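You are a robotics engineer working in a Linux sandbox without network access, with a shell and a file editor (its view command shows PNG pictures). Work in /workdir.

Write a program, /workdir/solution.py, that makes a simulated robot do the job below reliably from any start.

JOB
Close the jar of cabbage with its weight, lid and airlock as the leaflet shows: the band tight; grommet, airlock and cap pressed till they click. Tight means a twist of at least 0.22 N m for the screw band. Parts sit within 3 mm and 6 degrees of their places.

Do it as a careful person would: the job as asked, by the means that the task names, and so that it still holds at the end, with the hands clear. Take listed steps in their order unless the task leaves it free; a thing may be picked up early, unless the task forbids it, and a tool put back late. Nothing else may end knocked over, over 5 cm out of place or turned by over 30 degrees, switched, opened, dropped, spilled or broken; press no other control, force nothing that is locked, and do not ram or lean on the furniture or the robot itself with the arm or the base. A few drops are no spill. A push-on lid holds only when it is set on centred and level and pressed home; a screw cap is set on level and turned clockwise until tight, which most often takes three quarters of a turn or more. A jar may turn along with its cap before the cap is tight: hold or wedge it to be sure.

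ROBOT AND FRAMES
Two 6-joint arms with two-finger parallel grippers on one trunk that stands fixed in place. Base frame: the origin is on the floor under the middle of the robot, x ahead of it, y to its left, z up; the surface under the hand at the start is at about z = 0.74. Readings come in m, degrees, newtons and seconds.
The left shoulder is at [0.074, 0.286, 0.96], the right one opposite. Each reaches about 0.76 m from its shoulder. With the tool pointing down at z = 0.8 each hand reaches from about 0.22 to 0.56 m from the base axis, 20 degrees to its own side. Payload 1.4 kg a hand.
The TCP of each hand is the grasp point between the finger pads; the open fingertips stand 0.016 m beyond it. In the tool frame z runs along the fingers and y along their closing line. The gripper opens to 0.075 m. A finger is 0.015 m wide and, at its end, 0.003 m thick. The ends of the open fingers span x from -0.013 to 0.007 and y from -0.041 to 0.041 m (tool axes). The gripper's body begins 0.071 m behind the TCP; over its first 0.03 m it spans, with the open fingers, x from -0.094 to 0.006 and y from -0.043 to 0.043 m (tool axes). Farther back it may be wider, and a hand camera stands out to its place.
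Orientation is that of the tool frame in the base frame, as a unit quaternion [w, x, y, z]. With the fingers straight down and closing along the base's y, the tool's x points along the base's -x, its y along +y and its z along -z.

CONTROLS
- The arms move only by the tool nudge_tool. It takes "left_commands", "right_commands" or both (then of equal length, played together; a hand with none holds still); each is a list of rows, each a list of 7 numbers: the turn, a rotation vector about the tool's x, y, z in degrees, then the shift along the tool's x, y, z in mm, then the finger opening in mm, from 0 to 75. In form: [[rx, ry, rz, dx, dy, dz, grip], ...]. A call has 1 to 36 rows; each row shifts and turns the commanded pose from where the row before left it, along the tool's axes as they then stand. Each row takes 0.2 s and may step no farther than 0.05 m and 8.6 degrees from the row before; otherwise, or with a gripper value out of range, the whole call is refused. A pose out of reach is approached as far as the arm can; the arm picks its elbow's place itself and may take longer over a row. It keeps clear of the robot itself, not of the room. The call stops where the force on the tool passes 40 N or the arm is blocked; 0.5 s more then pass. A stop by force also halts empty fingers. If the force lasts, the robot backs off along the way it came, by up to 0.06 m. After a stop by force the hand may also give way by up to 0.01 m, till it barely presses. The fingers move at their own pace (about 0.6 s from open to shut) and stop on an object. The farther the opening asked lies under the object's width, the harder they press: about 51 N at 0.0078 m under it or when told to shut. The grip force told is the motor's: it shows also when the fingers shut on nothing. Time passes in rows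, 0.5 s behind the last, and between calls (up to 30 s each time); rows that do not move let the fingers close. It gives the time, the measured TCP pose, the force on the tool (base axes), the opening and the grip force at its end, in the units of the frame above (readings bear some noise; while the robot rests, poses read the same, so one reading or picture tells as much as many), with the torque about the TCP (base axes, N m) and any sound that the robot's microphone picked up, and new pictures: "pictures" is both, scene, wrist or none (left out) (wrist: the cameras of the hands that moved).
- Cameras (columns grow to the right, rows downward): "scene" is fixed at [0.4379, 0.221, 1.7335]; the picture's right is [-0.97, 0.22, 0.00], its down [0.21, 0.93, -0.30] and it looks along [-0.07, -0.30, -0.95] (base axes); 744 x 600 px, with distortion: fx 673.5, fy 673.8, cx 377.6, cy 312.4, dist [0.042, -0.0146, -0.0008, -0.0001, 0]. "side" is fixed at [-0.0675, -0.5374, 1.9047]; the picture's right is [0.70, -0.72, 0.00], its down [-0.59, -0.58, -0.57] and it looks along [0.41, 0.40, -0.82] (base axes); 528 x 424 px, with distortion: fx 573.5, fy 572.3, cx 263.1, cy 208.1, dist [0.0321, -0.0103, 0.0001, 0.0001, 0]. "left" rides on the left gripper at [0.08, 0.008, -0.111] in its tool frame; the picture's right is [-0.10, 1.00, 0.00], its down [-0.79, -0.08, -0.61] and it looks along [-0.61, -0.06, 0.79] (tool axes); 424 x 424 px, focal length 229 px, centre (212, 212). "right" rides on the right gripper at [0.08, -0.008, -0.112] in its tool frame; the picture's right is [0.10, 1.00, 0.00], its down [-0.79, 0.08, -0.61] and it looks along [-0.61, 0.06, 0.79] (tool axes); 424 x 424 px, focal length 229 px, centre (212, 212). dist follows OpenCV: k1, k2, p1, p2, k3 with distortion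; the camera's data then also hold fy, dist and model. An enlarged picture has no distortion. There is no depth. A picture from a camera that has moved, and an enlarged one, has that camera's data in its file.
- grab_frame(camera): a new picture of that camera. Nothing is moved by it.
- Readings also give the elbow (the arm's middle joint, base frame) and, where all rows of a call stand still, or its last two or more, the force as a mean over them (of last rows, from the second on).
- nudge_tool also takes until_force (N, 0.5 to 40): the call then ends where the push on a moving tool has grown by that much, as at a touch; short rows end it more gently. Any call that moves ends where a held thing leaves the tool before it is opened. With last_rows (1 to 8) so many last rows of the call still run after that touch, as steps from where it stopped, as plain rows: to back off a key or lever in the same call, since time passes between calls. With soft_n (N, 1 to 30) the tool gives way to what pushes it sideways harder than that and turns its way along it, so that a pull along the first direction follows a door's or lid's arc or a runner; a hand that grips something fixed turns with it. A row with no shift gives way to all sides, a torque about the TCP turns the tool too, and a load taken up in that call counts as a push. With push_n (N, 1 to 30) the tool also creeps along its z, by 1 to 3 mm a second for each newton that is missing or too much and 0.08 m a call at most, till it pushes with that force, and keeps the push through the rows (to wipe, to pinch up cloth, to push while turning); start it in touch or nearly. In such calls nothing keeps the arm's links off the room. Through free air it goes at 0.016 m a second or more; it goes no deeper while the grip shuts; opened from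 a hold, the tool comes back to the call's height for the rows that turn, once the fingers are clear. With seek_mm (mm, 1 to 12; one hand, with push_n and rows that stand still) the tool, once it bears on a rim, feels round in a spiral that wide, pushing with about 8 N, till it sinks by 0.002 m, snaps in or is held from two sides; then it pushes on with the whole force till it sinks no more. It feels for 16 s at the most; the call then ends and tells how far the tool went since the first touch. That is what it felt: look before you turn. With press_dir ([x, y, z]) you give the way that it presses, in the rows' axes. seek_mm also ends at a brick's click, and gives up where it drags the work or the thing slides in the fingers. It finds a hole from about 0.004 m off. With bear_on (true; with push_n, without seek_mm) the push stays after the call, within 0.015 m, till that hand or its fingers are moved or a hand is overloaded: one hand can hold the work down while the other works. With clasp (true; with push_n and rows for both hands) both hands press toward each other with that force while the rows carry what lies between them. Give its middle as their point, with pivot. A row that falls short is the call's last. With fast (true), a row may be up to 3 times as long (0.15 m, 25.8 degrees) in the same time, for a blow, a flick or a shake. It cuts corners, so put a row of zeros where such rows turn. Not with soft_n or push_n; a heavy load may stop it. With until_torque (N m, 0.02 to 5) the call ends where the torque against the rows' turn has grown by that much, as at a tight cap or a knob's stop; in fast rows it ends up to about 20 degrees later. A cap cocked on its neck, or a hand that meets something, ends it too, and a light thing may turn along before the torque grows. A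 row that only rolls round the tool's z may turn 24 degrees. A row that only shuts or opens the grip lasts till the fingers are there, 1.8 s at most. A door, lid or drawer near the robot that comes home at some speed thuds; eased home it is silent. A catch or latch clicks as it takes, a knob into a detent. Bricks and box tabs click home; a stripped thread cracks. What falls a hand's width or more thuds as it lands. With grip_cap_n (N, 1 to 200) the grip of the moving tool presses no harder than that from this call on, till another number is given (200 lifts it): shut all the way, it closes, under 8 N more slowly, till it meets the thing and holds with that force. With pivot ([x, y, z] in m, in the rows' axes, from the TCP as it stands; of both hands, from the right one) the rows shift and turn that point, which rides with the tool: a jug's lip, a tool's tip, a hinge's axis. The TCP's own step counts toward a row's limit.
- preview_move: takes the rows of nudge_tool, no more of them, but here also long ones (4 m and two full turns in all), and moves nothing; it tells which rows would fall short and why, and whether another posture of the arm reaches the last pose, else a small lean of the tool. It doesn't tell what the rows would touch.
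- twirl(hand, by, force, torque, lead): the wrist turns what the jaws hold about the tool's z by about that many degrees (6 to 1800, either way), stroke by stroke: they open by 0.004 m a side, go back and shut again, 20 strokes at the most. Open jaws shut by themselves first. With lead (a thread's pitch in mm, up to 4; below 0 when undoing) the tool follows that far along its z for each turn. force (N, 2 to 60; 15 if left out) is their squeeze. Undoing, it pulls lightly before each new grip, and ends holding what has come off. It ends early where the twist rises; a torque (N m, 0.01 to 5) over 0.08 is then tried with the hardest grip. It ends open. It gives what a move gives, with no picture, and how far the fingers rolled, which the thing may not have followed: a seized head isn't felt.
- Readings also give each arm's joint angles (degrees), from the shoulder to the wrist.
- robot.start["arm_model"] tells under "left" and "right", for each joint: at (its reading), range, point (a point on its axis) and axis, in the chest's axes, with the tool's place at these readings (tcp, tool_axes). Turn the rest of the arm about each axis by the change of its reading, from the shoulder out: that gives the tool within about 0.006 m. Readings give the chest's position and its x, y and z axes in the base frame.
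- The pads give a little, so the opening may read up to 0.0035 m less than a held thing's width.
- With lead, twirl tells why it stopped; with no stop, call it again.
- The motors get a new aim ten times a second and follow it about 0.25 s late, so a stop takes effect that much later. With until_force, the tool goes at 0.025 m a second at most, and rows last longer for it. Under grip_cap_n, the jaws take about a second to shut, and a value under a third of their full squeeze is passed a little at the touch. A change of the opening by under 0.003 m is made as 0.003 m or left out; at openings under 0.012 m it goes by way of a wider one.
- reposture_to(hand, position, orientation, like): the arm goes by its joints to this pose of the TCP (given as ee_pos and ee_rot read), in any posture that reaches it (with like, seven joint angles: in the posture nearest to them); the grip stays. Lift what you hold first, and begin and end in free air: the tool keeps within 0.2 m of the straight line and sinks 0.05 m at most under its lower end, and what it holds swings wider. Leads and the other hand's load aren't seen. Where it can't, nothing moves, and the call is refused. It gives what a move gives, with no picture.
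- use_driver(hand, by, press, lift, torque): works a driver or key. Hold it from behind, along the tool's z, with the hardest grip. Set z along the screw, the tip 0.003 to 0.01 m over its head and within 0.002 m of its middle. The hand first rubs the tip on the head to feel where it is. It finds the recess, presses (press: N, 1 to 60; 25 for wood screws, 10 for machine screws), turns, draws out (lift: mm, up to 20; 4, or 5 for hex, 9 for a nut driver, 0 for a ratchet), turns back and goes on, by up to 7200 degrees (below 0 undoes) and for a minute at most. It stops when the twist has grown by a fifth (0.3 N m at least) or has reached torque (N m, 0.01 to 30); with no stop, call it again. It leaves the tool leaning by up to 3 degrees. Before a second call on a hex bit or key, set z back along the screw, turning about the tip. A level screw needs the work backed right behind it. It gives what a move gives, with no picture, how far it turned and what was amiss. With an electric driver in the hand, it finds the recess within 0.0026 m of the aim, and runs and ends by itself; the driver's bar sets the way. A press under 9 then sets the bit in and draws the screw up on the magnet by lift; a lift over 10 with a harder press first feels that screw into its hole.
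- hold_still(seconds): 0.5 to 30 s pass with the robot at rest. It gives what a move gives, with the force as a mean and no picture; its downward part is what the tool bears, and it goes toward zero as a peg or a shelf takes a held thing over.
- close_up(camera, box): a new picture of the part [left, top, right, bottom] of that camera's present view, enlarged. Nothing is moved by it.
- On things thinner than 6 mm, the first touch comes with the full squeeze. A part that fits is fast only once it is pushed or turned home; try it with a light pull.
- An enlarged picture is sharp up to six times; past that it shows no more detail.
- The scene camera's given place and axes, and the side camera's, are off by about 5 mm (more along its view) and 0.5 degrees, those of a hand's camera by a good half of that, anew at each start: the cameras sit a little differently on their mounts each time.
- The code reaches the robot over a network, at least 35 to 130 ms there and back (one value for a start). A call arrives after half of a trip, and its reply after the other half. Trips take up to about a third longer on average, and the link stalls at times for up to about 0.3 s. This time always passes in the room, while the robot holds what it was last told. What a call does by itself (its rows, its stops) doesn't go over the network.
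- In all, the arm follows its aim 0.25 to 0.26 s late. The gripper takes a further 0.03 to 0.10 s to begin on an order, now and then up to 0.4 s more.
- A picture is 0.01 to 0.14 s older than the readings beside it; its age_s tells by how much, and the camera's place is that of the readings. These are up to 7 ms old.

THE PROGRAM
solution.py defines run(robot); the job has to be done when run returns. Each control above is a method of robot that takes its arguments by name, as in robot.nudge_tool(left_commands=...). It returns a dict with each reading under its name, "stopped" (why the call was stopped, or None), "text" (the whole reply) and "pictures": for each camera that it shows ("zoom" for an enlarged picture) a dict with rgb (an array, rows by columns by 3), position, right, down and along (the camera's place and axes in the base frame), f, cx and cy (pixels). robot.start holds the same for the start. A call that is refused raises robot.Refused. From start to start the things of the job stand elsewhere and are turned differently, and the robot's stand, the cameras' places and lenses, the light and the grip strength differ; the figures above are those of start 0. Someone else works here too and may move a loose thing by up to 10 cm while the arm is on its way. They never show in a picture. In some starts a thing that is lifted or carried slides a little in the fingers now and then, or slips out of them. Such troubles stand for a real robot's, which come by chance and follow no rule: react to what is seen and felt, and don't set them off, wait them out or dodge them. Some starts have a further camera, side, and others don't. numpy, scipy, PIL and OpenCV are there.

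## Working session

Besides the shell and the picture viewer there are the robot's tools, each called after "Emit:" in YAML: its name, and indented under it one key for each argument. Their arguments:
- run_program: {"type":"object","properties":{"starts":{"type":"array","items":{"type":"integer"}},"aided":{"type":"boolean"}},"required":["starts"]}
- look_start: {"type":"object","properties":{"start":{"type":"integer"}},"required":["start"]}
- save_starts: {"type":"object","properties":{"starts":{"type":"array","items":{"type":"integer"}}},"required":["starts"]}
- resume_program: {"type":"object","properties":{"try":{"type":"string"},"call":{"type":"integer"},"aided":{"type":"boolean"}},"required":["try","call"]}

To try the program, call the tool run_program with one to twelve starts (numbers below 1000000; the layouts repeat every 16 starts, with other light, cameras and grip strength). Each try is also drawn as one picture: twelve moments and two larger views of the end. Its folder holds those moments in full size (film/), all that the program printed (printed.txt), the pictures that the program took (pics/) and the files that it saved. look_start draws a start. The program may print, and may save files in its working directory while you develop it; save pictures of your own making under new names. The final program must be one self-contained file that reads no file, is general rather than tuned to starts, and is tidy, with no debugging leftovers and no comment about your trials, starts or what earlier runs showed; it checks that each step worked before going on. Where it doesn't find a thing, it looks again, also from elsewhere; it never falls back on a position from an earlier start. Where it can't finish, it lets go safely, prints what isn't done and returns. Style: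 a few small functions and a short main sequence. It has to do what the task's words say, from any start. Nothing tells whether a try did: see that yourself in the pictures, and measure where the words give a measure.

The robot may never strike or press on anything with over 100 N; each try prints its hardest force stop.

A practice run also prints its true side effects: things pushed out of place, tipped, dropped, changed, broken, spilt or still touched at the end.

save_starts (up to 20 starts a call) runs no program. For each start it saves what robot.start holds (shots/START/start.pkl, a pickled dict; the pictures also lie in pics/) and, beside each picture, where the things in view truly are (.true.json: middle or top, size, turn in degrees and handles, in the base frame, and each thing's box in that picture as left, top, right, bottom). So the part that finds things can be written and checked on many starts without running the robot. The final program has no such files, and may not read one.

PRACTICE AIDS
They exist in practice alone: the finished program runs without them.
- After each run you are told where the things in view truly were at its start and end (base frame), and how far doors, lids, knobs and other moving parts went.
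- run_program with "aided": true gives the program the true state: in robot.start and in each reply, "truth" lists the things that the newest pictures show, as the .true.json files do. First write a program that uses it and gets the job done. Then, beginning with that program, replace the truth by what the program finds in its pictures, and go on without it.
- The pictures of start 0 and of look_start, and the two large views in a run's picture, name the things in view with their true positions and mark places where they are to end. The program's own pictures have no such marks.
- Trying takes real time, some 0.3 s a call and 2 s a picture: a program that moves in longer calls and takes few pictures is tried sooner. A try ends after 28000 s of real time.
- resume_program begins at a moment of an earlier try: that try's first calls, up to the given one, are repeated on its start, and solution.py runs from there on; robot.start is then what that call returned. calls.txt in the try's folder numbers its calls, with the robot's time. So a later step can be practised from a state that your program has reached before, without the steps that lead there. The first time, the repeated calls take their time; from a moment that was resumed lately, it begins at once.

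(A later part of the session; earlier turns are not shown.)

```bash
cd /workdir && cat src/i_handle.py src/j_fasten.py
```

```text
# ---------------------------------------------------------------- looking at the jar's top

def with_load(room, arm):
    return Room(room, **{arm.load.name: arm.pose() @ arm.load.pose}) if arm.load else room


def watch(arm, room, point):
    """Puts an arm's camera where it sees a point from the side of the other one's."""
    theirs = unit((point - arm.other.place()[:3, 3]) * [1, 1, 0])
    arm.grip = 0.075
    postures, sights = arm.vantages(room, point, [10, 20, 30], [0.24, 0.28, 0.33, 0.38])
    if not len(postures):
        raise Failed(f'the {arm.side} arm finds no place to watch from')
    distances = norm((arm.pose(postures) @ arm.mount)[:, :3, 3] - point)
    cost = (sights @ theirs) ** 2 + 2 * distances + 0.2 * postures[:, 4] ** 2 + np.abs(sights[:, 2] + 0.34)
    arm.travel(room, *postures[np.argsort(cost)[:40:8]])


def register(arm, room, reach, top):
    """A picture of the jar from its neck up to the height top, by which the arm's position is corrected."""
    (stack, T), low = room.stack(), TABLE + 0.125
    view = arm.look(np.r_[T[:2, 3], (low + top) / 2], max(0.055, (top - low) / 2 + 0.008) + 0.5 * reach)
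    view.screens += [(SHAPES[a.load.name], a.pose() @ a.load.pose) for a in (arm, arm.other) if a.load]
    depths = np.linspace(-1, 1, 7 if reach > 0.01 else 3) * reach
    tried = sweep(view, stack, [shifted(T, unit(T[:3, 3] - view.eye) * depth) for depth in depths], reach, 0.3)
    matches = [fit([view], stack, S, belief(0.005, 0.01)) for S in [T, *tried[:len(depths) // 2]]]
    match = max(matches, key=lambda m: m.evidence - 0.35 * norm((m.pose - T)[:3, 3]) / reach)
    if match.share < 0.38:
        raise Failed('the jar is not seen where it was')
    arm.shift = arm.shift + (T - match.pose)[:3, 3]
    view.camera = arm.place()
    return view


def measure(views, room, name, reach, turns=(np.zeros(3),)):
    """The pose of a part on or over the jar that lies within reach of where it is thought to be."""
    shape, T = SHAPES[name], room[name]
    for view in views:
        view.screens = [s for s in view.screens if isinstance(s[0], Fingers)]
        view.screens += [(SHAPES[other], room[other]) for other in room.stacked() if other != name]
    if reach < 2 * MM:
        return fit(views, shape, T, belief([reach, reach, 0.3 * reach], 0.01, axis=T[:3, 2]), slack=MM)
    for view in views * 2:
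        T = sweep(view, shape, [turned(T, turn, T[:3, 3]) for turn in turns], reach, 0.25)[0]
    T = fit(views, shape, T, belief(reach, 0.1, axis=T[:3, 2]), slack=2 * MM).pose
    return fit(views, shape, T, belief(reach, 0.1, axis=T[:3, 2]), slack=0.7 * MM)


def off_seat(room, name):
    """How far a part is beside its seat (mm), how high its foot is (mm), and its tilt (degrees)."""
    offset = (room[name] - seat_pose(room, name, 0))[:3, 3] / MM
    return norm(offset[:2]), offset[2], angle(room[name][:3, 2], UP) / RAD


def seated(room, name):
    """Whether a part is in its seat, though perhaps not yet pressed or screwed home."""
    if name not in room.stacked():
        return False
    (aside, height, tilt), seat = off_seat(room, name), SEATS[name]
    return aside < 3 and tilt < 6 and seat.home - 3 < height < min(seat.entered, seat.home + 9)


def inspect(cell, name, height, reach):
    """Measures how a part sits on the jar, both hands' cameras being in place; forgets it if it isn't there."""
    room = cell.room
    room[name] = seat_pose(room, name, height)
    views = [register(arm, room, reach, room.stack()[1][2, 3] + 0.03) for arm in cell.arms]
    turns = np.r_[[[0, 0, 0]], 0.2 * heading(np.arange(6) * np.pi / 3)]
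    match = max((measure(views, room, name, r, t) for r, t in ((2 * MM, turns[:1]), (10 * MM, turns))), key=lambda m: m.evidence)
    room[name] = match.pose
    if match.share < 0.4:
        del room[name]
        raise Failed(f'the {name} is not seen on the jar')


def gather(cell):
    """Brings both hands' cameras to the jar's top."""
    for arm in cell.arms:
        watch(arm, cell.room, cell.room.stack()[1][:3, 3])


# ---------------------------------------------------------------- taking a part and putting it down

def nearest_spin(T, G, tool):
    """The tool pose with the grasp G on a part at T, spun about the part's axis so as to be nearest to a given one."""
    M = G[:3, :3] @ tool[:3, :3].T @ T[:3, :3]
    return T @ frame(rot(UP * np.arctan2(M[0, 1] - M[1, 0], M[0, 0] + M[1, 1]))) @ G


def aim_at(arm, room, name):
    """Corrects the arm's pose and the part's by pictures from the hand."""
    if name in room.stacked():
        return register(arm, room, 0.018, mouth(room, name)[2] + 0.01)
    arm.find_itself(room)
    view, shape = arm.look_at(room, name, 0.02), SHAPES[name]
    T = room.rested(name, sweep(view, shape, [room[name]], 0.015, 0.3)[0], view.eye)
    match = fit([view], shape, T, belief([0.005, 0.005, 0.002], 0.02, axis=T[:3, 2]))
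    if match.share < 0.45:
        raise Failed(f'the {name} is not where it was')
    room[name] = match.pose


def reach_for(room, name, move):
    """Puts the open fingers around a part; gives the tool's pose."""
    arm, tool = move.arm, room[name] @ move.pick
    arm.other.park(room)
    arm.grip = move.opening
    arm.travel(room, arm.solve(backed(tool, 0.06)))
    aim_at(arm, room, name)
    tool = nearest_spin(room[name], move.pick, tool)
    arm.settle(backed(tool, 0.025), 1.5 * MM)
    arm.settle(backed(tool, 0.003), 1.5 * MM)
    arm.settle(tool, tries=4, push=4)
    return tool


def take(room, name, move):
    arm, tool = move.arm, reach_for(room, name, move)
    arm.set_grip(max(move.width - 0.005, 0), SQUEEZE[name])
    arm.play([arm.aim] * 2)
    if not arm.gripping or arm.width > move.width + 0.003:
        arm.set_grip(move.opening)
        raise Failed(f'the fingers did not get the {name}')
    arm.load = Load(name, np.linalg.inv(move.pick), move.width, move.opening)
    del room[name]
    arm.glide(shifted(tool, 0.04 * UP))


def held_way(arm):
    return Grasps(spun(np.linalg.inv(arm.load.pose))[None], np.array([arm.load.width]), np.array([arm.load.opening]), None)


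def lower(arm, T, guided=0.0):
    """Lowers the tool to T, or till a light push moves it no farther; the last stretch may be guided. Gives what is left."""
    force, left = 0, (arm.pose() - T)[2, 3]
    while left > 0.5 * MM and force < 6:
        if not arm.bear([T], force, (arm.pose() @ arm.load.pose)[:3, 3], min(left, 3 * MM)):
            raise Failed(f'the {arm.load.name} could not be lowered')
        before, left = left, (arm.pose() - T)[2, 3]
        arm.correct((0.5 if left > guided else 0.15) * difference(T, arm.pose()) * [1, 1, 0, 0.5, 0.5, 0.5])
        force += before - left < MM
    arm.relax()
    return left


def let_go(arm, room):
    load, arm.load = arm.load, None
    room[load.name] = arm.pose() @ load.pose
    arm.set_grip(load.opening)
    arm.glide(backed(arm.goal, 0.04))


def set_down(arm, room, places):
    """Sets the held part down in the handiest of some poses; tells whether any was within reach."""
    way = held_way(arm)
    values = np.array([rate([arm], room, way, T)[0, 0] - norm((T - arm.pose())[:2, 3]) for T in places])
    if not np.isfinite(values).any():
        return False
    place, spin = np.unravel_index(values.argmax(), values.shape)
    tool = places[place] @ way.poses[0, spin]
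    arm.travel(room, arm.solve(shifted(tool, 0.04 * UP)))
    arm.find_itself(room)
    arm.settle(shifted(tool, 0.008 * UP), 1.5 * MM)
    lower(arm, shifted(tool, -0.002 * UP), 0.005)
    let_go(arm, room)
    return True


def put_aside(arm, room):
    """Sets the held part down wherever it can be: at rest if possible, else tilted and low over the ground."""
    name = arm.load.name
    for tilts, drop in ((None, 0), (None, 0.01), ([25, 50], 0.005), ([25, 50, 75, 110, 145], 0.025)):
        if set_down(arm, room, rests(room, name, tilts, drop)):
            return
    raise Failed(f'there is no place to set the {name} down')


# ---------------------------------------------------------------- bringing a part to its seat

def sight(arm, room, reach):
    """Measures where the held part is with respect to its seat."""
    name, base = arm.load.name, SEATS[arm.load.name].base
    views = [register(a, room, reach, mouth(with_load(room, arm), name)[2]) for a in (arm, arm.other)]
    if base != 'jar':
        room[base] = measure(views, with_load(room, arm), base, MM).pose
    match = measure(views, with_load(room, arm), name, reach, np.outer([0, -0.12, 0.12, -0.25, 0.25], arm.pose()[:3, 1]))
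    if match.share < 0.45:
        raise Failed(f'the {name} is not seen in the fingers')
    arm.load = arm.load._replace(pose=np.linalg.inv(arm.pose()) @ match.pose)


def over(arm, room, height):
    """The tool pose at which the held part is upright over its seat, its foot at this height."""
    return nearest_spin(seat_pose(room, arm.load.name, height), np.linalg.inv(arm.load.pose), arm.goal)


def line_up(arm, room):
    """Brings the held part over its seat, and the other hand's camera beside it."""
    name, way = arm.load.name, held_way(arm)
    values = rate_seat([arm], room, way, name)[0, 0]
    spins = [spin for spin in np.argsort(-values) if values[spin] > -np.inf]
    arm.travel(room, *arm.solve(seat_pose(room, name, SEATS[name].touch + 15) @ way.poses[0, spins[:9:3]]))
    register(arm, room, 0.018, mouth(with_load(room, arm), name)[2])
    watch(arm.other, with_load(room, arm), mouth(room, SEATS[name].base))
    sight(arm, room, 0.018)
    arm.settle(over(arm, room, SEATS[name].touch + 10), 1.5 * MM)


def centre(arm, room, height):
    """Moves and measures till the held part is upright over its seat."""
    for _ in range(6):
        arm.settle(over(arm, room, height), 0.7 * MM)
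        sight(arm, room, 0.005)
        error = difference(over(arm, room, 0), arm.pose())
        if norm(error[:2]) < 0.7 * MM and norm(error[3:5]) < 1.5 * RAD:
            return


def insert(arm, room):
    """Lowers the held part into its seat and lets it go there."""
    name, seat = arm.load.name, SEATS[arm.load.name]
    for _ in range(3):
        centre(arm, room, seat.touch + 5)
        left = lower(arm, over(arm, room, seat.release), (seat.touch - seat.release) * MM)
        if seat.release + left / MM < seat.entered:
            if name == 'bell':
                centre(arm, room, seat.release)
            return let_go(arm, room)
        arm.glide(over(arm, room, seat.touch + 10))
    raise Failed(f'the {name} does not go in')


def deliver(cell, arm):
    """Puts the held part into its seat; after a mishap that leaves it in the fingers, looks round and tries once more."""
    try:
        line_up(arm, cell.room)
        insert(arm, cell.room)
    except Failed as mishap:
        if not (arm.load and arm.gripping):
            raise
        print(f'{arm.load.name}: {mishap}')
        cell.pause()
        take_stock(cell)
        line_up(arm, cell.room)
        insert(arm, cell.room)


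# ---------------------------------------------------------------- pressing and screwing home

FINGERTIPS = np.array([6, 0, 16]) * MM  # between the fingers' foremost corners
POINTING = np.array([0.36, 0, 0.93])  # the way in which the fingers taper
# the opening, the point of the tool that comes to the middle of a part's top, how far the fingertips then are in the part,
# and the count of clicks when it is home; the body takes the fingers like a wedge
Press = namedtuple('Press', 'opening contact depth clicks')
PRESSES = {'grommet': Press(0.013, FINGERTIPS, 0, 1), 'body': Press(0.013, np.array([-2.3, 0, 6]) * MM, 0.011, 2),
           'cap': Press(0.008, FINGERTIPS, 0, 3)}


def pressing_pose(arms, room, top, contact, shift=0.02 * UP):
    """The arm and the tool pose, free also when shifted, that can press hardest on a point, and that force."""
    az, lean = (v.ravel() for v in np.meshgrid(np.arange(-180, 180, 10) * RAD, np.arange(7.5, 51, 2.5) * RAD))
    poses, options = frame(leaning(az, lean), top - leaning(az, lean) @ contact), []
    hand, both = hand_balls(0.013), np.array([poses, shifted(poses, shift)])
    free = (room.gap(carry(both, hand[:, :3])) - hand[:, 3]).min((0, 2)) > 0
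    for arm in arms:
        q = arm.solve(both)
        force, spare = np.minimum(arm.strength(q[0], top), 38), arm.leeway(q).min(0)
        value = force - 15 * abs(lean - 18 * RAD) + 30 * np.minimum(spare, 0.12) - 5 * arm.misgiving(q[0])
        options += [(value[i], arm, poses[i], force[i]) for i in np.flatnonzero(free & (spare > 2 * RAD))]
    if not options:
        raise Failed('no fingertip gets there')
    return max(options, key=lambda option: option[0])[1:]


def press_home(cell, name):
    """Presses a part down with two fingertips, harder and harder, till it clicks."""
    room, top, press = cell.room, mouth(cell.room, name), PRESSES[name]
    arm, tool, most = pressing_pose(cell.arms, room.without(name), top, press.contact)
    ahead = tool[:3, :3] @ POINTING
    above = [shifted(tool, -ahead * (press.depth + gap)) for gap in (0.02, 0.005, 0.004)]
    arm.other.park(room)
    arm.grip = press.opening
    arm.travel(room, arm.solve(above[0]))
    for T, reach in zip(above, (0.015, 0.005, 0.003)):
        arm.settle(T)
        register(arm, room, reach, top[2] + 0.02)
    arm.settle(above[-1], 0.6 * MM)
    arm.glide(shifted(tool, -0.004 * UP), 2 * MM)
    for force in np.arange(2, most + 1, 2):
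        height = (arm.pose() - tool)[2, 3]
        missed = height < -0.02 or force == 6 and height > 0.006
        if cell.clicks >= press.clicks or missed or not arm.bear([tool] * 2, force, top):
            break
    arm.relax()
    arm.set_grip(0)
    arm.glide(above[0])
    if cell.clicks < press.clicks:
        raise Failed(f'the {name} did not click')


def drag(cell, name):
    """Draws a part that can't be grasped into the open, with the fingertips resting on it or in it."""
    room, others = cell.room, cell.room.without(name)
    middle, ways = room[name][:3, 3], 0.04 * heading(np.arange(12) * np.pi / 6)
    top = np.r_[middle[:2], carry(room[name], SHAPES[name].hull)[:, 2].max()]
    gaps = [SHAPES[other].gap(carry(np.linalg.inv(T), middle + np.array([ways / 2, ways]))) for other, T in others.items()]
    way = ways[np.argmax(np.minimum(gaps, 0.06).sum((0, 1)) - 0.6 * norm((middle + ways)[:, :2] - [0.42, 0]))]
    arm, tool, _ = pressing_pose(cell.arms, others, top, FINGERTIPS, way)
    arm.other.park(room)
    arm.grip = 0
    arm.travel(room, arm.solve(shifted(tool, 0.05 * UP)))
    aim_at(arm, room, name)
    tool = shifted(tool, room[name][:3, 3] - middle)
    arm.settle(shifted(tool, 0.006 * UP))
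    for share in [0] * 4 + list(np.linspace(0, 1, 9)):
        arm.bear([shifted(tool, share * way)], 4, top + share * way)
    arm.relax()
    arm.glide(shifted(arm.goal, 0.04 * UP))
    room[name] = shifted(room[name], 0.7 * way)


def longest_stroke(arms, room):
    """The grasp with which the band can be turned farthest while pressed down, and by how many radians."""
    ways, T, options = grasps('band'), seat_pose(room, 'band', SEATS['band'].home + 2), []
    wanted = (ways.merit > -0.6) & (ways.poses[:, 0, 2, 2] < -0.6)
    for arm, values in zip(arms, rate(arms, room.without('band'), ways, T, wanted)):
        q = arm.solve(T @ ways.poses)
        good = (values > -np.inf) & (arm.leeway(q) > 4 * RAD) & (arm.strength(q, T[:3, 3]) > 22)
        good &= np.abs(q - np.roll(q, 1, 1)).max(2) < 1
        runs = np.cumprod([np.roll(good, k, 1) for k in range(18)], 0).sum(0)
        value = np.minimum(runs, 13) + 5 * ways.merit[:, None]
        w, spin = np.unravel_index(value.argmax(), value.shape)
        options.append((Move(value[w, spin], arm, ways.width[w], ways.opening[w], ways.poses[w, spin], None), runs[w, spin] - 1))
    move, steps = max(options, key=lambda option: option[0].value)
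    if steps < 2:
        raise Failed('no hand can turn the band')
    return move, steps * 12 * RAD


def tight(twists):
    """Whether the twists read so far show 0.22 N m, with a margin for the wrist's friction."""
    return np.clip(np.subtract(twists, 0.3), 0, 0.06).sum() > 0.11


def turn_stroke(arm, start, axis, stroke, twists):
    """Turns the gripped band clockwise, pressing down so that the jar stays, and notes the twists. Gives the angle turned."""
    for turn in np.arange(0, stroke + 1e-6, 6 * RAD)[1:]:
        borne = arm.bear([turned(start, -turn * UP, axis)], 20 if max(twists) > 0.2 else 16, axis)
        twists.append(arm.reply[arm.side + '_ft_torque'][2] * borne)
        if not borne or tight(twists) or (arm.pose() - start)[2, 3] < -0.015:
            break
    return turn


def screw_band(cell):
    """Turns the band stroke by stroke till it is tight, following the jar if that creeps."""
    room = cell.room
    move, stroke = longest_stroke(cell.arms, room)
    arm, axis, total, twists = move.arm, room['band'][:3, 3], 0, [0]
    room['band'] = frame(p=axis)
    start = reach_for(room, 'band', move)
    lowest = start[2, 3] - (off_seat(room, 'band')[1] - SEATS['band'].home) * MM
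    while total < 5 * np.pi:
        arm.set_grip(0, 200)
        if abs(arm.width - move.width) > 0.005:
            break
        turn = turn_stroke(arm, start, axis, stroke, twists)
        arm.relax()
        creep = (arm.pose() - turned(start, -turn * UP, axis))[:3, 3] * [1, 1, 0]
        arm.set_grip(move.opening)
        if norm(creep) > 3 * MM:
            start, axis = shifted(start, creep), axis + creep
            room.update({name: shifted(room[name], creep) for name in room.stacked()})
        if tight(twists):
            return arm.glide(backed(arm.goal, 0.04))
        total += turn
        start = shifted(start, -UP * min(turn / (2 * np.pi) * 4 * MM, max(start[2, 3] - lowest, 0)))
        arm.move(arm.solve(np.array([turned(start, -a * UP, axis) for a in np.linspace(turn, 0, 12)])) + arm.lead)
        arm.settle(start, 1.2 * MM, 4)
    arm.set_grip(move.opening)
    raise Failed('the band does not get tight')


# ---------------------------------------------------------------- the job

def work_on(cell, name):
    """Takes a part as far toward its place as one go allows; tells whether it is home."""
    room, seat = cell.room, SEATS[name]
    take_stock(cell)
    if name in room.stacked():
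        gather(cell)
        inspect(cell, name, seat.home, 0.018)
    else:
        locate(cell, name)
    if not seated(room, name):
        move = plan(cell.arms, room, name)
        if move is None:
            drag(cell, name)
            return False
        take(room, name, move)
        if move.place is not None:
            set_down(move.arm, room, [move.place])
            return False
        deliver(cell, move.arm)
        inspect(cell, name, min(seat.release, seat.home + 5) if name in ('band', *PRESSES) else seat.home, 0.006)
    if not seated(room, name):
        raise Failed(f'the {name} sits askew')
    if name in ('band', *PRESSES):
        screw_band(cell) if name == 'band' else press_home(cell, name)
        take_stock(cell)
        gather(cell)
        inspect(cell, name, seat.home, 0.018)
        if not seated(room, name) or off_seat(room, name)[1] > seat.home + 2.5:
            raise Failed(f'the {name} is not home')
    return True


def free_hands(cell):
    """Notes a part that has slipped out, and sets down one that is still held."""
    room = cell.room
    for arm in cell.arms:
        if arm.load and not arm.gripping:
            name = arm.load.name
            room[name], arm.load = arm.pose() @ arm.load.pose, None
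            if name not in room.stacked():
                del room[name]
    for arm in cell.arms:
        if arm.load:
            take_stock(cell)
            put_aside(arm, room)


def install(cell, name):
    """Works on a part till it is home, starting afresh after each mishap."""
    for arm in cell.arms:
        arm.mishaps.clear()
    for _ in range(10):
        try:
            free_hands(cell)
            if work_on(cell, name):
                return
        except (Failed, cell.refusal) as mishap:
            print(f'{name}: {mishap}')
            cell.pause()
    raise Failed(f'the {name} could not be put in place')


def withdraw(cell):
    """Lets go of what is held and takes the hands away, as far as that can be done."""
    for step in (free_hands, Cell.park):
        try:
            step(cell)
        except (Failed, cell.refusal) as mishap:
            print(mishap)


def run(robot):
    cell, left = Cell(robot), list(PARTS)
    try:
        survey(cell)
        for arm in cell.arms:
            warm_up(arm, cell.room)
        for name in PARTS:
            install(cell, name)
            left.remove(name)
        print('the jar is closed')
    except (Failed, robot.Refused) as reason:
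        print(f'{reason}; not done: {", ".join(left)}')
    withdraw(cell)
```

```bash
cd /workdir && cat src/a_geom.py src/d_parts.py src/e_room.py
```

```text
"""Closes a jar of cabbage with its weight, lid and airlock, in the leaflet's order."""
from collections import namedtuple
from copy import copy
from functools import cache
from itertools import islice, product

import cv2
import numpy as np
from scipy.optimize import least_squares
from scipy.spatial import cKDTree
from scipy.spatial.transform import Rotation

UP = np.array([0.0, 0.0, 1.0])
TABLE = 0.74
RAD = np.pi / 180
MM = 0.001


class Failed(Exception):
    """A step did not work."""


# ---------------------------------------------------------------- geometry

def norm(v):
    return np.linalg.norm(v, axis=-1)


def unit(v):
    v = np.asarray(v, float)
    return v / (norm(v)[..., None] + 1e-12)


def rot(v):
    v = np.array(v, float)
    return Rotation.from_rotvec(v.reshape(-1, 3)).as_matrix().reshape(v.shape + (3,))


def rotvec(R):
    return Rotation.from_matrix(R).as_rotvec()


def angle(a, b):
    return np.arccos(np.clip(np.sum(a * b, -1), -1, 1))


def frame(R=np.eye(3), p=np.zeros(3)):
    T = np.zeros(np.broadcast_shapes(np.shape(R)[:-2], np.shape(p)[:-1]) + (4, 4))
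    T[..., :3, :3], T[..., :3, 3], T[..., 3, 3] = R, p, 1
    return T


def carry(T, X):
    """The points X, given in the frame T, in the outer frame."""
    return X @ np.swapaxes(T[..., :3, :3], -1, -2) + (T[..., None, :3, 3] if np.ndim(X) > 1 else T[..., :3, 3])


def shifted(T, d):
    return frame(p=d) @ T


def turned(T, v, about):
    return frame(rot(v), about - rot(v) @ about) @ T


def between(A, B, t):
    t = np.asarray(t, float)[..., None]
    return frame(rot(t * rotvec(B[:3, :3] @ A[:3, :3].T)) @ A[:3, :3], A[:3, 3] + t * (B - A)[:3, 3])


def align(a, b):
    """The rotation vector that takes direction a to direction b."""
    return unit(np.cross(a, b)) * angle(a, b)[..., None]


def heading(az):
    return np.stack([np.cos(az), np.sin(az), 0 * az], -1)


def leaning(az, lean):
    """Tool axes with the fingers down, their tips swung by lean toward the heading az."""
    return rot(np.multiply.outer(az, UP)) @ rot(np.multiply.outer(lean, [0, -1, 0])) @ np.diag([-1.0, 1, -1])


# ---------------------------------------------------------------- arm kinematics

SIDES = {'left': 1, 'right': -1}
LIMITS = np.radians([[-140, 140], [-88, 118], [25, 175], [-88, 88], [-88, 88], [-118, 118]])
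LINKS = np.array([[0, 0, 0], [0.02, 0, 0], [0, 0, 0.264], [0.245, 0, 0.06], [0.074, 0, 0], [0, 0, 0]])
AXES = np.eye(3)[[2, 1, 1, 1, 2, 0]]
STIFFNESS = np.array([80, 80, 80, 10, 10, 10.0])  # N m per radian
FLANGE = frame([[0, 0, 1], [0, 1, 0], [-1, 0, 0]], [0.1663, 0, -0.044])


def shoulder(side):
    return np.array([0.06, 0.3 * SIDES[side], 0.96])


def chain(side, q):
    """The frames of the six joints and of the tool."""
    q = q - np.array([0, 0, np.pi / 2, 0, 0, 0])
    frames = [frame(p=shoulder(side))]
    for j in range(6):
        frames.append(frames[-1] @ frame(rot(q[..., j, None] * AXES[j]), LINKS[j]))
    return frames[1:] + [frames[-1] @ FLANGE]


def fk(side, q):
    return chain(side, q)[-1]


def jacobian(side, q):
    *joints, tool = chain(side, q)
    axes = [F[:3, :3] @ a for F, a in zip(joints, AXES)]
    return np.array([np.r_[np.cross(a, (tool - F)[:3, 3]), a] for F, a in zip(joints, axes)]).T


def ik(side, T):
    x, z = T[..., :3, 0], T[..., :3, 2]
    wrist = T[..., :3, 3] - 0.044 * x - 0.1663 * z - shoulder(side)
    az = np.arctan2(wrist[..., 1], wrist[..., 0])
    out, left = heading(az), heading(az + np.pi / 2)
    xo, xl, zo, zl = [np.sum(u * v, -1) for u in (x, z) for v in (out, left)]
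    pitch, yaw = np.arctan2(-z[..., 2], zo), np.arcsin(np.clip(zl, -1, 1))
    c, s = np.cos(pitch), np.sin(pitch)
    roll = np.arctan2(xl * np.cos(yaw) - (xo * c - x[..., 2] * s) * np.sin(yaw), -xo * s - x[..., 2] * c)
    r, h = norm(wrist[..., :2]) - 0.02 - 0.074 * c, wrist[..., 2] + 0.074 * s
    upper, fore = 0.264, np.hypot(0.245, 0.06)
    bend = np.arccos(np.clip((r * r + h * h - upper ** 2 - fore ** 2) / (2 * upper * fore), -1, 1))
    lift = np.arctan2(r, h) - np.arctan2(fore * np.sin(bend), upper + fore * np.cos(bend))
    elbow = bend + np.arctan2(0.06, 0.245)
    return np.stack([az, lift, elbow, pitch - lift - elbow + np.pi / 2, yaw, roll], -1)


def read_pose(reading, side):
    return frame(Rotation.from_quat(np.roll(reading[side + '_ee_rot'], -1)).as_matrix(), reading[side + '_ee_pos'])


# ---------------------------------------------------------------- the things of the job

SHAPES = {
    'jar': Turned([(0, 0, -1), (48, 0, 0), (48, 87, 0), (47, 95, 0), (43.8, 102.7, 0), (38.4, 109, 0), (32.4, 113.5, 0),
                   (26, 117.4, 0.8), (26, 162, 0.25), (22.3, 162, -1), (22.3, 137.7, -1), (21, 137.7, 0.6), (0, 137.7, 0)],
                  [(48, 0, 113), (28, 113, 158, 22.3), (26, 158, 162, 22.3)],
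                  [(0, 0), (45, 0), (45, 90), (38, 106), (20.5, 117), (20.5, 137), (0, 137)]),
    'weight': Turned([(0, 0, 0), (18.6, 0, 0), (20.1, 0.6, 0), (21, 2, 0), (21, 9.3, 0), (20.1, 10.7, 0), (18.6, 11.2, 0),
                      (7, 11.2, 0.4), (7, 19.6, 0), (6.4, 20.8, 0), (5, 21.3, 0), (0, 21.3, 0)], [(21, 0, 11), (7, 11, 21)]),
    'ring': Turned([(19, 0, 0.7), (20.1, 0, 0.7), (21.5, 5, 0.3), (26, 5, 0.7), (26, 9, 0.7), (19, 9, 0.7)],
                   [(21.5, 0, 5, 19), (26, 5, 9, 19)]),
    'lid': Turned([(8, 0, 0.7), (17, 0, 0.7), (18, 5, 0.3), (26, 5, 0.7), (26, 6.9, 0.7), (12.5, 6.9, 0.5),
                   (12.5, 15.9, 0.7), (8, 15.9, 0.7)], [(18, 0, 5), (26, 5, 7), (12.5, 7, 16)]),
    'band': Turned([(27.9, 0, 0.7), (30, 0, 0.7), (30, 17, 0), (29.1, 21, 0.7), (21.1, 21, 0.7), (21.1, 18, 0.7),
                    (27.5, 18, 0.1)], [(30, 0, 21)]),
    'grommet': Turned([(4.7, 0, 0.7), (6.25, 0, 0.7), (7.1, 2.9, 0), (7.1, 8, 0.3), (10.55, 8, 0.7), (10.55, 17, 0.7),
                       (5.85, 17, 0.7)], [(7, 0, 8), (10.5, 8, 17)]),
    'body': Turned([(0, 0, 0), (3.1, 0, 0.3), (4.4, 1.8, 0), (4.4, 14, 0.3), (12, 14, 0.6), (17, 20, 0.7), (17, 74, 0.5),
                    (14.2, 74, 0.5), (14.2, 20, -1), (3.9, 20, 0), (3.9, 53.4, 0), (2.8, 56, 0.8), (0, 56, 0)],
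                   [(4.5, 0, 14), (14, 14, 17), (17, 17, 74)],
                   [(0, 0), (3.1, 0), (4.4, 1.8), (4.4, 14), (12, 14), (17, 20), (3.9, 20), (3.9, 53.4), (2.8, 56), (0, 56)]),
    'bell': Turned([(9, 0, 0.7), (11, 0, 0.7), (11, 30, 0), (10.85, 31.7, 0.3), (9.6, 32, 0), (0, 32, 0), (0, 30, 0),
                    (9, 30, 0)], [(11, 0, 32)]),
    'cap': Turned([(18.4, 0, 0.7), (20.5, 0, 0.7), (20.5, 11, 0), (20.3, 12.1, 0.7), (0, 12.1, 0), (0, 9, 0),
                   (17.5, 9, 0.2)], [(20.5, 0, 12)]),
    'lid board': Board(0.18), 'airlock board': Board(0.14), 'leaflet': Leaflet()}

PARTS = ['weight', 'ring', 'lid', 'band', 'grommet', 'body', 'bell', 'cap']
BOARDS = ['lid board', 'airlock board']
RESTS = {'weight': [0, 143, 180], 'ring': [0, 180], 'lid': [0, 180], 'band': [0, 90, 180], 'grommet': [0, 63, 90, 180],
         'body': [0, 90, 180], 'bell': [0, 90, 180], 'cap': [0, 90, 180]}  # tilts at which they lie on the flat
WOOD = np.array([210, 183, 143])
COLOURS = {  # from shade to glare, in a light in which the boards look like WOOD
    'jar': [(70, 35, 52), (135, 70, 105), (200, 150, 178)],
    'weight': [(150, 135, 105), (205, 190, 155), (223, 207, 176), (232, 224, 208)],
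    'ring': [(150, 65, 22), (205, 105, 45), (227, 143, 83), (228, 175, 135)],
    'lid': [(70, 68, 66), (140, 136, 130), (231, 226, 216), (250, 250, 250)],
    'band': [(80, 60, 18), (128, 98, 29), (200, 165, 70), (233, 221, 177)],
    'grommet': [(20, 18, 17), (45, 42, 40), (100, 94, 88)],
    'body': [(120, 128, 128), (166, 176, 173), (235, 235, 232)],
    'bell': [(35, 65, 100), (81, 131, 174), (125, 167, 192), (174, 195, 210)],
    'cap': [(130, 25, 20), (196, 59, 42), (225, 129, 119), (230, 175, 168)],
    'leaflet': [(150, 148, 142), (235, 231, 222)],
    **dict.fromkeys(BOARDS, [(70, 52, 32), (150, 125, 90), WOOD, (226, 206, 175)])}


# ---------------------------------------------------------------- what stands where

class Room(dict):
    """The known poses of the things, by name."""

    def gap(self, P):
        """How far points are from the table, the things on it and the robot's stand."""
        gap = np.minimum(P[..., 2] - TABLE, box_gap(P - [0, 0, 0.6], np.array([0.14, 0.45, 0.31])))
        for name, T in self.items():
            near = norm(P - T[:3, 3]) < SHAPES[name].size + 0.07
            gap[near] = np.minimum(gap[near], SHAPES[name].gap(carry(np.linalg.inv(T), P[near])))
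        return gap

    def without(self, name):
        return Room({other: T for other, T in self.items() if other != name})

    def ground(self):
        return Room({name: self[name] for name in BOARDS if name in self})

    def fixtures(self):
        """The room without the parts that lie about."""
        return Room({name: T for name, T in self.items() if name not in PARTS or name in self.stacked()})

    def level(self, P):
        """The height of the table or board under points; a board's brink counts as table."""
        level = np.full(P.shape[:-1], TABLE)
        for name, T in self.ground().items():
            level[np.abs(carry(np.linalg.inv(T), P)[..., :2]).max(-1) < SHAPES[name].half[0] - 4 * MM] += Board.height
        return level

    def stacked(self):
        """The names of the jar and of the parts on it."""
        return [name for name, T in self.items() if name == 'jar' or name in PARTS and T[2, 3] > TABLE + 0.12
                and norm((T - self['jar'])[:2, 3]) < 0.03]

    def stack(self):
        """The jar with the parts on it as one shape, and its pose, which is at the top one's middle."""
        names = self.stacked()
        top = frame(p=np.r_[self['jar'][:2, 3], max(TABLE + 0.15, *(self[name][2, 3] for name in names))])
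        return Stack([(SHAPES[name], np.linalg.inv(top) @ self[name]) for name in names]), top

    def props(self, name, T):
        """How many other things a part touches, the table counted in."""
        P = carry(T, SHAPES[name].hull)
        gaps = [SHAPES[other].gap(carry(np.linalg.inv(S), P)) for other, S in self.items() if other != name]
        return sum(gap.min() < 4 * MM for gap in gaps + [P[:, 2] - TABLE])

    def rested(self, name, T, eye):
        """The pose, moved along the line of sight till the thing lies on the table or on a board."""
        shape, down = SHAPES[name], unit(T[:3, 3] - eye)
        if name not in PARTS:
            return shifted(T, down * (TABLE + shape.height / 2 - T[2, 3]) / down[2])
        hull = shape.hull
        if name in ('grommet', 'body') and T[2, 2] > 0.98 and self.level(T[None, :3, 3]) > TABLE:
            hull = hull[norm(hull[:, :2]) > shape.bulk[0, 0] + MM]
        steps = np.arange(-0.04, 0.04, 0.25 * MM)
        P = carry(T, hull) + steps[:, None, None] * down
        free = (P[..., 2] > self.level(P)).all(1)
        landings = steps[:-1][free[:-1] & ~free[1:]]
        return shifted(T, down * min(landings, key=abs, default=0))


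def silhouette(view, X):
    mask = np.zeros(view.rgb.shape[:2], np.uint8)
    return cv2.fillConvexPoly(mask, cv2.convexHull(np.clip(view.pixel(X), -9999, 9999).astype(np.int32)), 1) > 0


def balance(view, room):
    """The gains that make the boards in view look like WOOD."""
    tops = [silhouette(view, carry(room[b], SHAPES[b].hull)) for b in BOARDS if b in room]
    pixels = view.rgb[np.any(tops, 0) & (likeness(view.rgb, COLOURS[BOARDS[0]], 0.08) > 0.3)] if tops else []
    return WOOD / np.median(pixels, 0) if len(pixels) > 300 else np.ones(3)


def plain(view, region, tolerance):
    """How near each pixel is to the commonest colour of a region, in light or shade."""
    return likeness(view.rgb, np.median(view.rgb[region], 0) * np.array([[0.3], [1.1]]), tolerance)


def spots(view, room, name):
    """Points on the table where the colour of a thing stands out, the likeliest first."""
    shape, far = SHAPES[name], 0.9 if name == 'leaflet' else 0.78
    area = silhouette(view, np.array([[x, y, TABLE] for x in (0.15, far) for y in (-0.6, 0.6)]))
    if not area.any():
        return
    background = plain(view, area, 0.04)
    _, labels, sizes, _ = cv2.connectedComponentsWithStats(cv2.erode(np.uint8(background > 0.4), np.ones((3, 3))))
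    large = np.isin(labels, 1 + np.flatnonzero(sizes[1:, 4] > 0.2 * sizes[1:, 4].max(initial=0)))
    if large.any():
        area &= cv2.fillConvexPoly(np.zeros(area.shape, np.uint8), cv2.convexHull(cv2.findNonZero(np.uint8(large))), 1) > 0
    for other, T in room.items():
        covered = silhouette(view, carry(T, SHAPES[other].hull * 1.08))
        if other in BOARDS and name not in BOARDS and covered.any():
            background = np.maximum(background, plain(view, covered, 0.025) * cv2.dilate(np.uint8(covered), np.ones((7, 7))))
        elif other != name:
            area &= ~covered
    width = (0.04 if name == 'jar' else shape.size) * view.scale(np.array([0.45, 0, TABLE]))
    score = area * likeness(view.rgb, COLOURS[name], 0.045 if name in PARTS else 0.07) * (1 - background)
    score = cv2.GaussianBlur(np.float32(score), (0, 0), 0.45 * width)
    while score.max() > 0.06:
        u = np.unravel_index(score.argmax(), score.shape)[::-1]
        yield view.at_height(np.array(u, float), TABLE + (0.018 if name in PARTS else shape.height / 2))
        cv2.circle(score, tuple(map(int, u)), int(1.5 * width), 0, -1)


def attitudes(name):
    """The orientations in which a thing may be found."""
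    if name not in PARTS:
        return rot(np.outer({'jar': [0], 'leaflet': np.arange(-60, 61, 2)}.get(name, np.arange(0, 90, 2)), UP) * RAD)
    tilts = np.linspace(0, np.pi, 2 * int(np.clip(SHAPES[name].size / 0.0035, 5, 10)) + 1)
    axes = [np.sin(t) * heading(az) + np.cos(t) * UP for t in tilts
            for az in np.linspace(0, 2 * np.pi, 1 + int(2 * len(tilts) * np.sin(t)), endpoint=False)]
    return posed(np.zeros(3), np.array(axes))[:, :3, :3]


def end_evidence(view, T):
    """How well the end of the bell that a view shows suits a pose, -1 to 1: only the closed end is evenly shaded."""
    facing = unit(view.eye - T[:3, 3]) @ T[:3, 2]
    X = carry(T, np.concatenate([r * MM * heading(np.arange(16) * np.pi / 8) for r in (2, 4.5, 7)]))
    X += np.sign(facing) * T[:3, 2] * SHAPES['bell'].height / 2
    if abs(facing) < 0.35 or hidden(X, view.eye, view.screens).mean() > 0.1:
        return 0.0
    low, high = np.percentile(cv2.remap(view.rgb, np.float32(view.pixel(X))[None], None, cv2.INTER_LINEAR).mean(2) + 5, [10, 90])
    return np.sign(facing) * np.clip((0.45 - np.log(high / low)) / 0.2, -1, 1)


def polish(views, room, name, poses):
    """Fits a resting part to views that show it at these poses, and marks down poses in which it would hardly stay.

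    The share is that of the last view."""
    shape, T = SHAPES[name], poses[0]
    poses = [room.rested(name, S, view.eye) for view, S in zip(views, poses)]
    views, T = [view.showing(S, poses[0]) for view, S in zip(views, poses)], poses[0]
    if abs(T[2, 2]) < 0.999:
        T = fit(views, shape, T, belief(0.006, 0.2, axis=T[:3, 2]), slack=2 * MM).pose
    axis, sway, tilt = T[:3, 2], 0.1, angle(T[:3, 2], UP) / RAD
    rest = min(RESTS[name], key=lambda r: abs(r - tilt))
    if abs(rest - tilt) < 13:
        axis, sway = unit(axis * [1, 1, 0]) * np.sin(rest * RAD) + UP * np.cos(rest * RAD), 0.02 if rest % 180 else 0.005
    T = room.rested(name, posed(T[:3, 3], axis), views[0].eye)
    prior = belief([0.01, 0.01, 0.001], sway, axis=axis)
    matches = [fit([view], shape, sweep(view, shape, [T], 2.5 * MM, 0.2)[0], prior, slack=0.8 * MM) for view in views]
    match = matches[0]
    if len(views) > 1:
        match = fit([view.showing(m.pose, match.pose) for view, m in zip(views, matches)], shape, match.pose, prior, slack=0.8 * MM)
    if sway < 0.1:
        odds = 0.9 if rest > 90 else 1.0
    else:
        odds = 0.8 if room.props(name, match.pose) > 1 else 0.4
    ends = sum(end_evidence(view, m.pose) * m.share for view, m in zip(views, matches) if name == 'bell')
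    return Match(match.pose, matches[-1].share, match.evidence - (1 - odds) * abs(match.evidence) + 1.2 * ends)


def recognise(views, room, name, spot):
    """The poses of a thing near a spot that suit the views, the best first."""
    shape = SHAPES[name]
    for view in views:
        if name == 'leaflet':
            view.rgb = cv2.morphologyEx(view.rgb, cv2.MORPH_CLOSE, np.ones((9, 9)))
        if name not in ('body', 'jar'):
            view.favour(COLOURS[name])
    scores, found = zip(*[slide(view, shape, frame(attitudes(name), spot), min(0.9 * shape.size, 0.15)) for view in views])
    options = np.swapaxes(found, 0, 1)[np.argsort(-np.sum(scores, 0))]
    tried = [poses for poses in options if abs(poses[0, 2, 2]) > 0.999 and name in PARTS]
    for poses in options[:80]:
        if len(tried) < (14 if name in PARTS else 4) and all(norm(difference(poses[0], S[0]) * np.repeat([250, 3], 3)) > 1 for S in tried):
            tried.append(poses)
    if name in PARTS:
        matches = [polish(views, room, name, poses) for poses in tried]
    else:
        prior = belief([0.02, 0.02, 0.015 if name in BOARDS else 1e-3], 1e-4, 1e-4 if name == 'jar' else 0.1)
        matches = [fit(views, shape, room.rested(name, poses[0], views[0].eye), prior, slack=shape.step) for poses in tried]
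    return sorted(matches, key=lambda match: -match.evidence)


class Camera:
    """A fixed camera, with what is known of the error in its place and of its colour cast."""

    def __init__(self, robot, name):
        self.robot, self.name, self.wide = robot, name, View(robot.start['pictures'][name])
        self.told, self.shift, self.gains = self.wide.camera, np.zeros(3), np.ones(3)

    def place(self, told=None):
        return shifted(self.told, self.shift)

    def screens(self):
        return []

    def sees(self, point):
        self.wide.camera = self.place()
        return self.wide.box(point, 0.03) is not None

    def look(self, centre=None, radius=None):
        """A picture of a ball of space, or of all that the camera sees."""
        self.wide.camera = self.place()
        box = [0, 0, *self.wide.extent.tolist()] if centre is None else self.wide.box(centre, radius)
        if box is None:
            raise Failed(f'the place is out of the {self.name} camera\'s sight')
        view = View(self.robot.close_up(camera=self.name, box=box)['pictures']['zoom'], self.gains)
        view.camera = self.place(view.camera)
        view.screens = self.screens()
        return view

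    def look_at(self, room, name, margin=8 * MM):
        """A picture of one thing (of the jar, its upper end), with the others as screens."""
        centre, radius = room[name][:3, 3], SHAPES[name].size + margin
        if name == 'jar':
            centre, radius = centre + 0.045 * UP, 0.055 + margin
        view = self.look(centre, radius)
        view.screens += [(SHAPES[other], T) for other, T in room.items() if other not in (name, 'leaflet')
                         and norm(np.cross(T[:3, 3] - centre, unit(view.eye - centre))) < radius + SHAPES[other].size]
        return view
```

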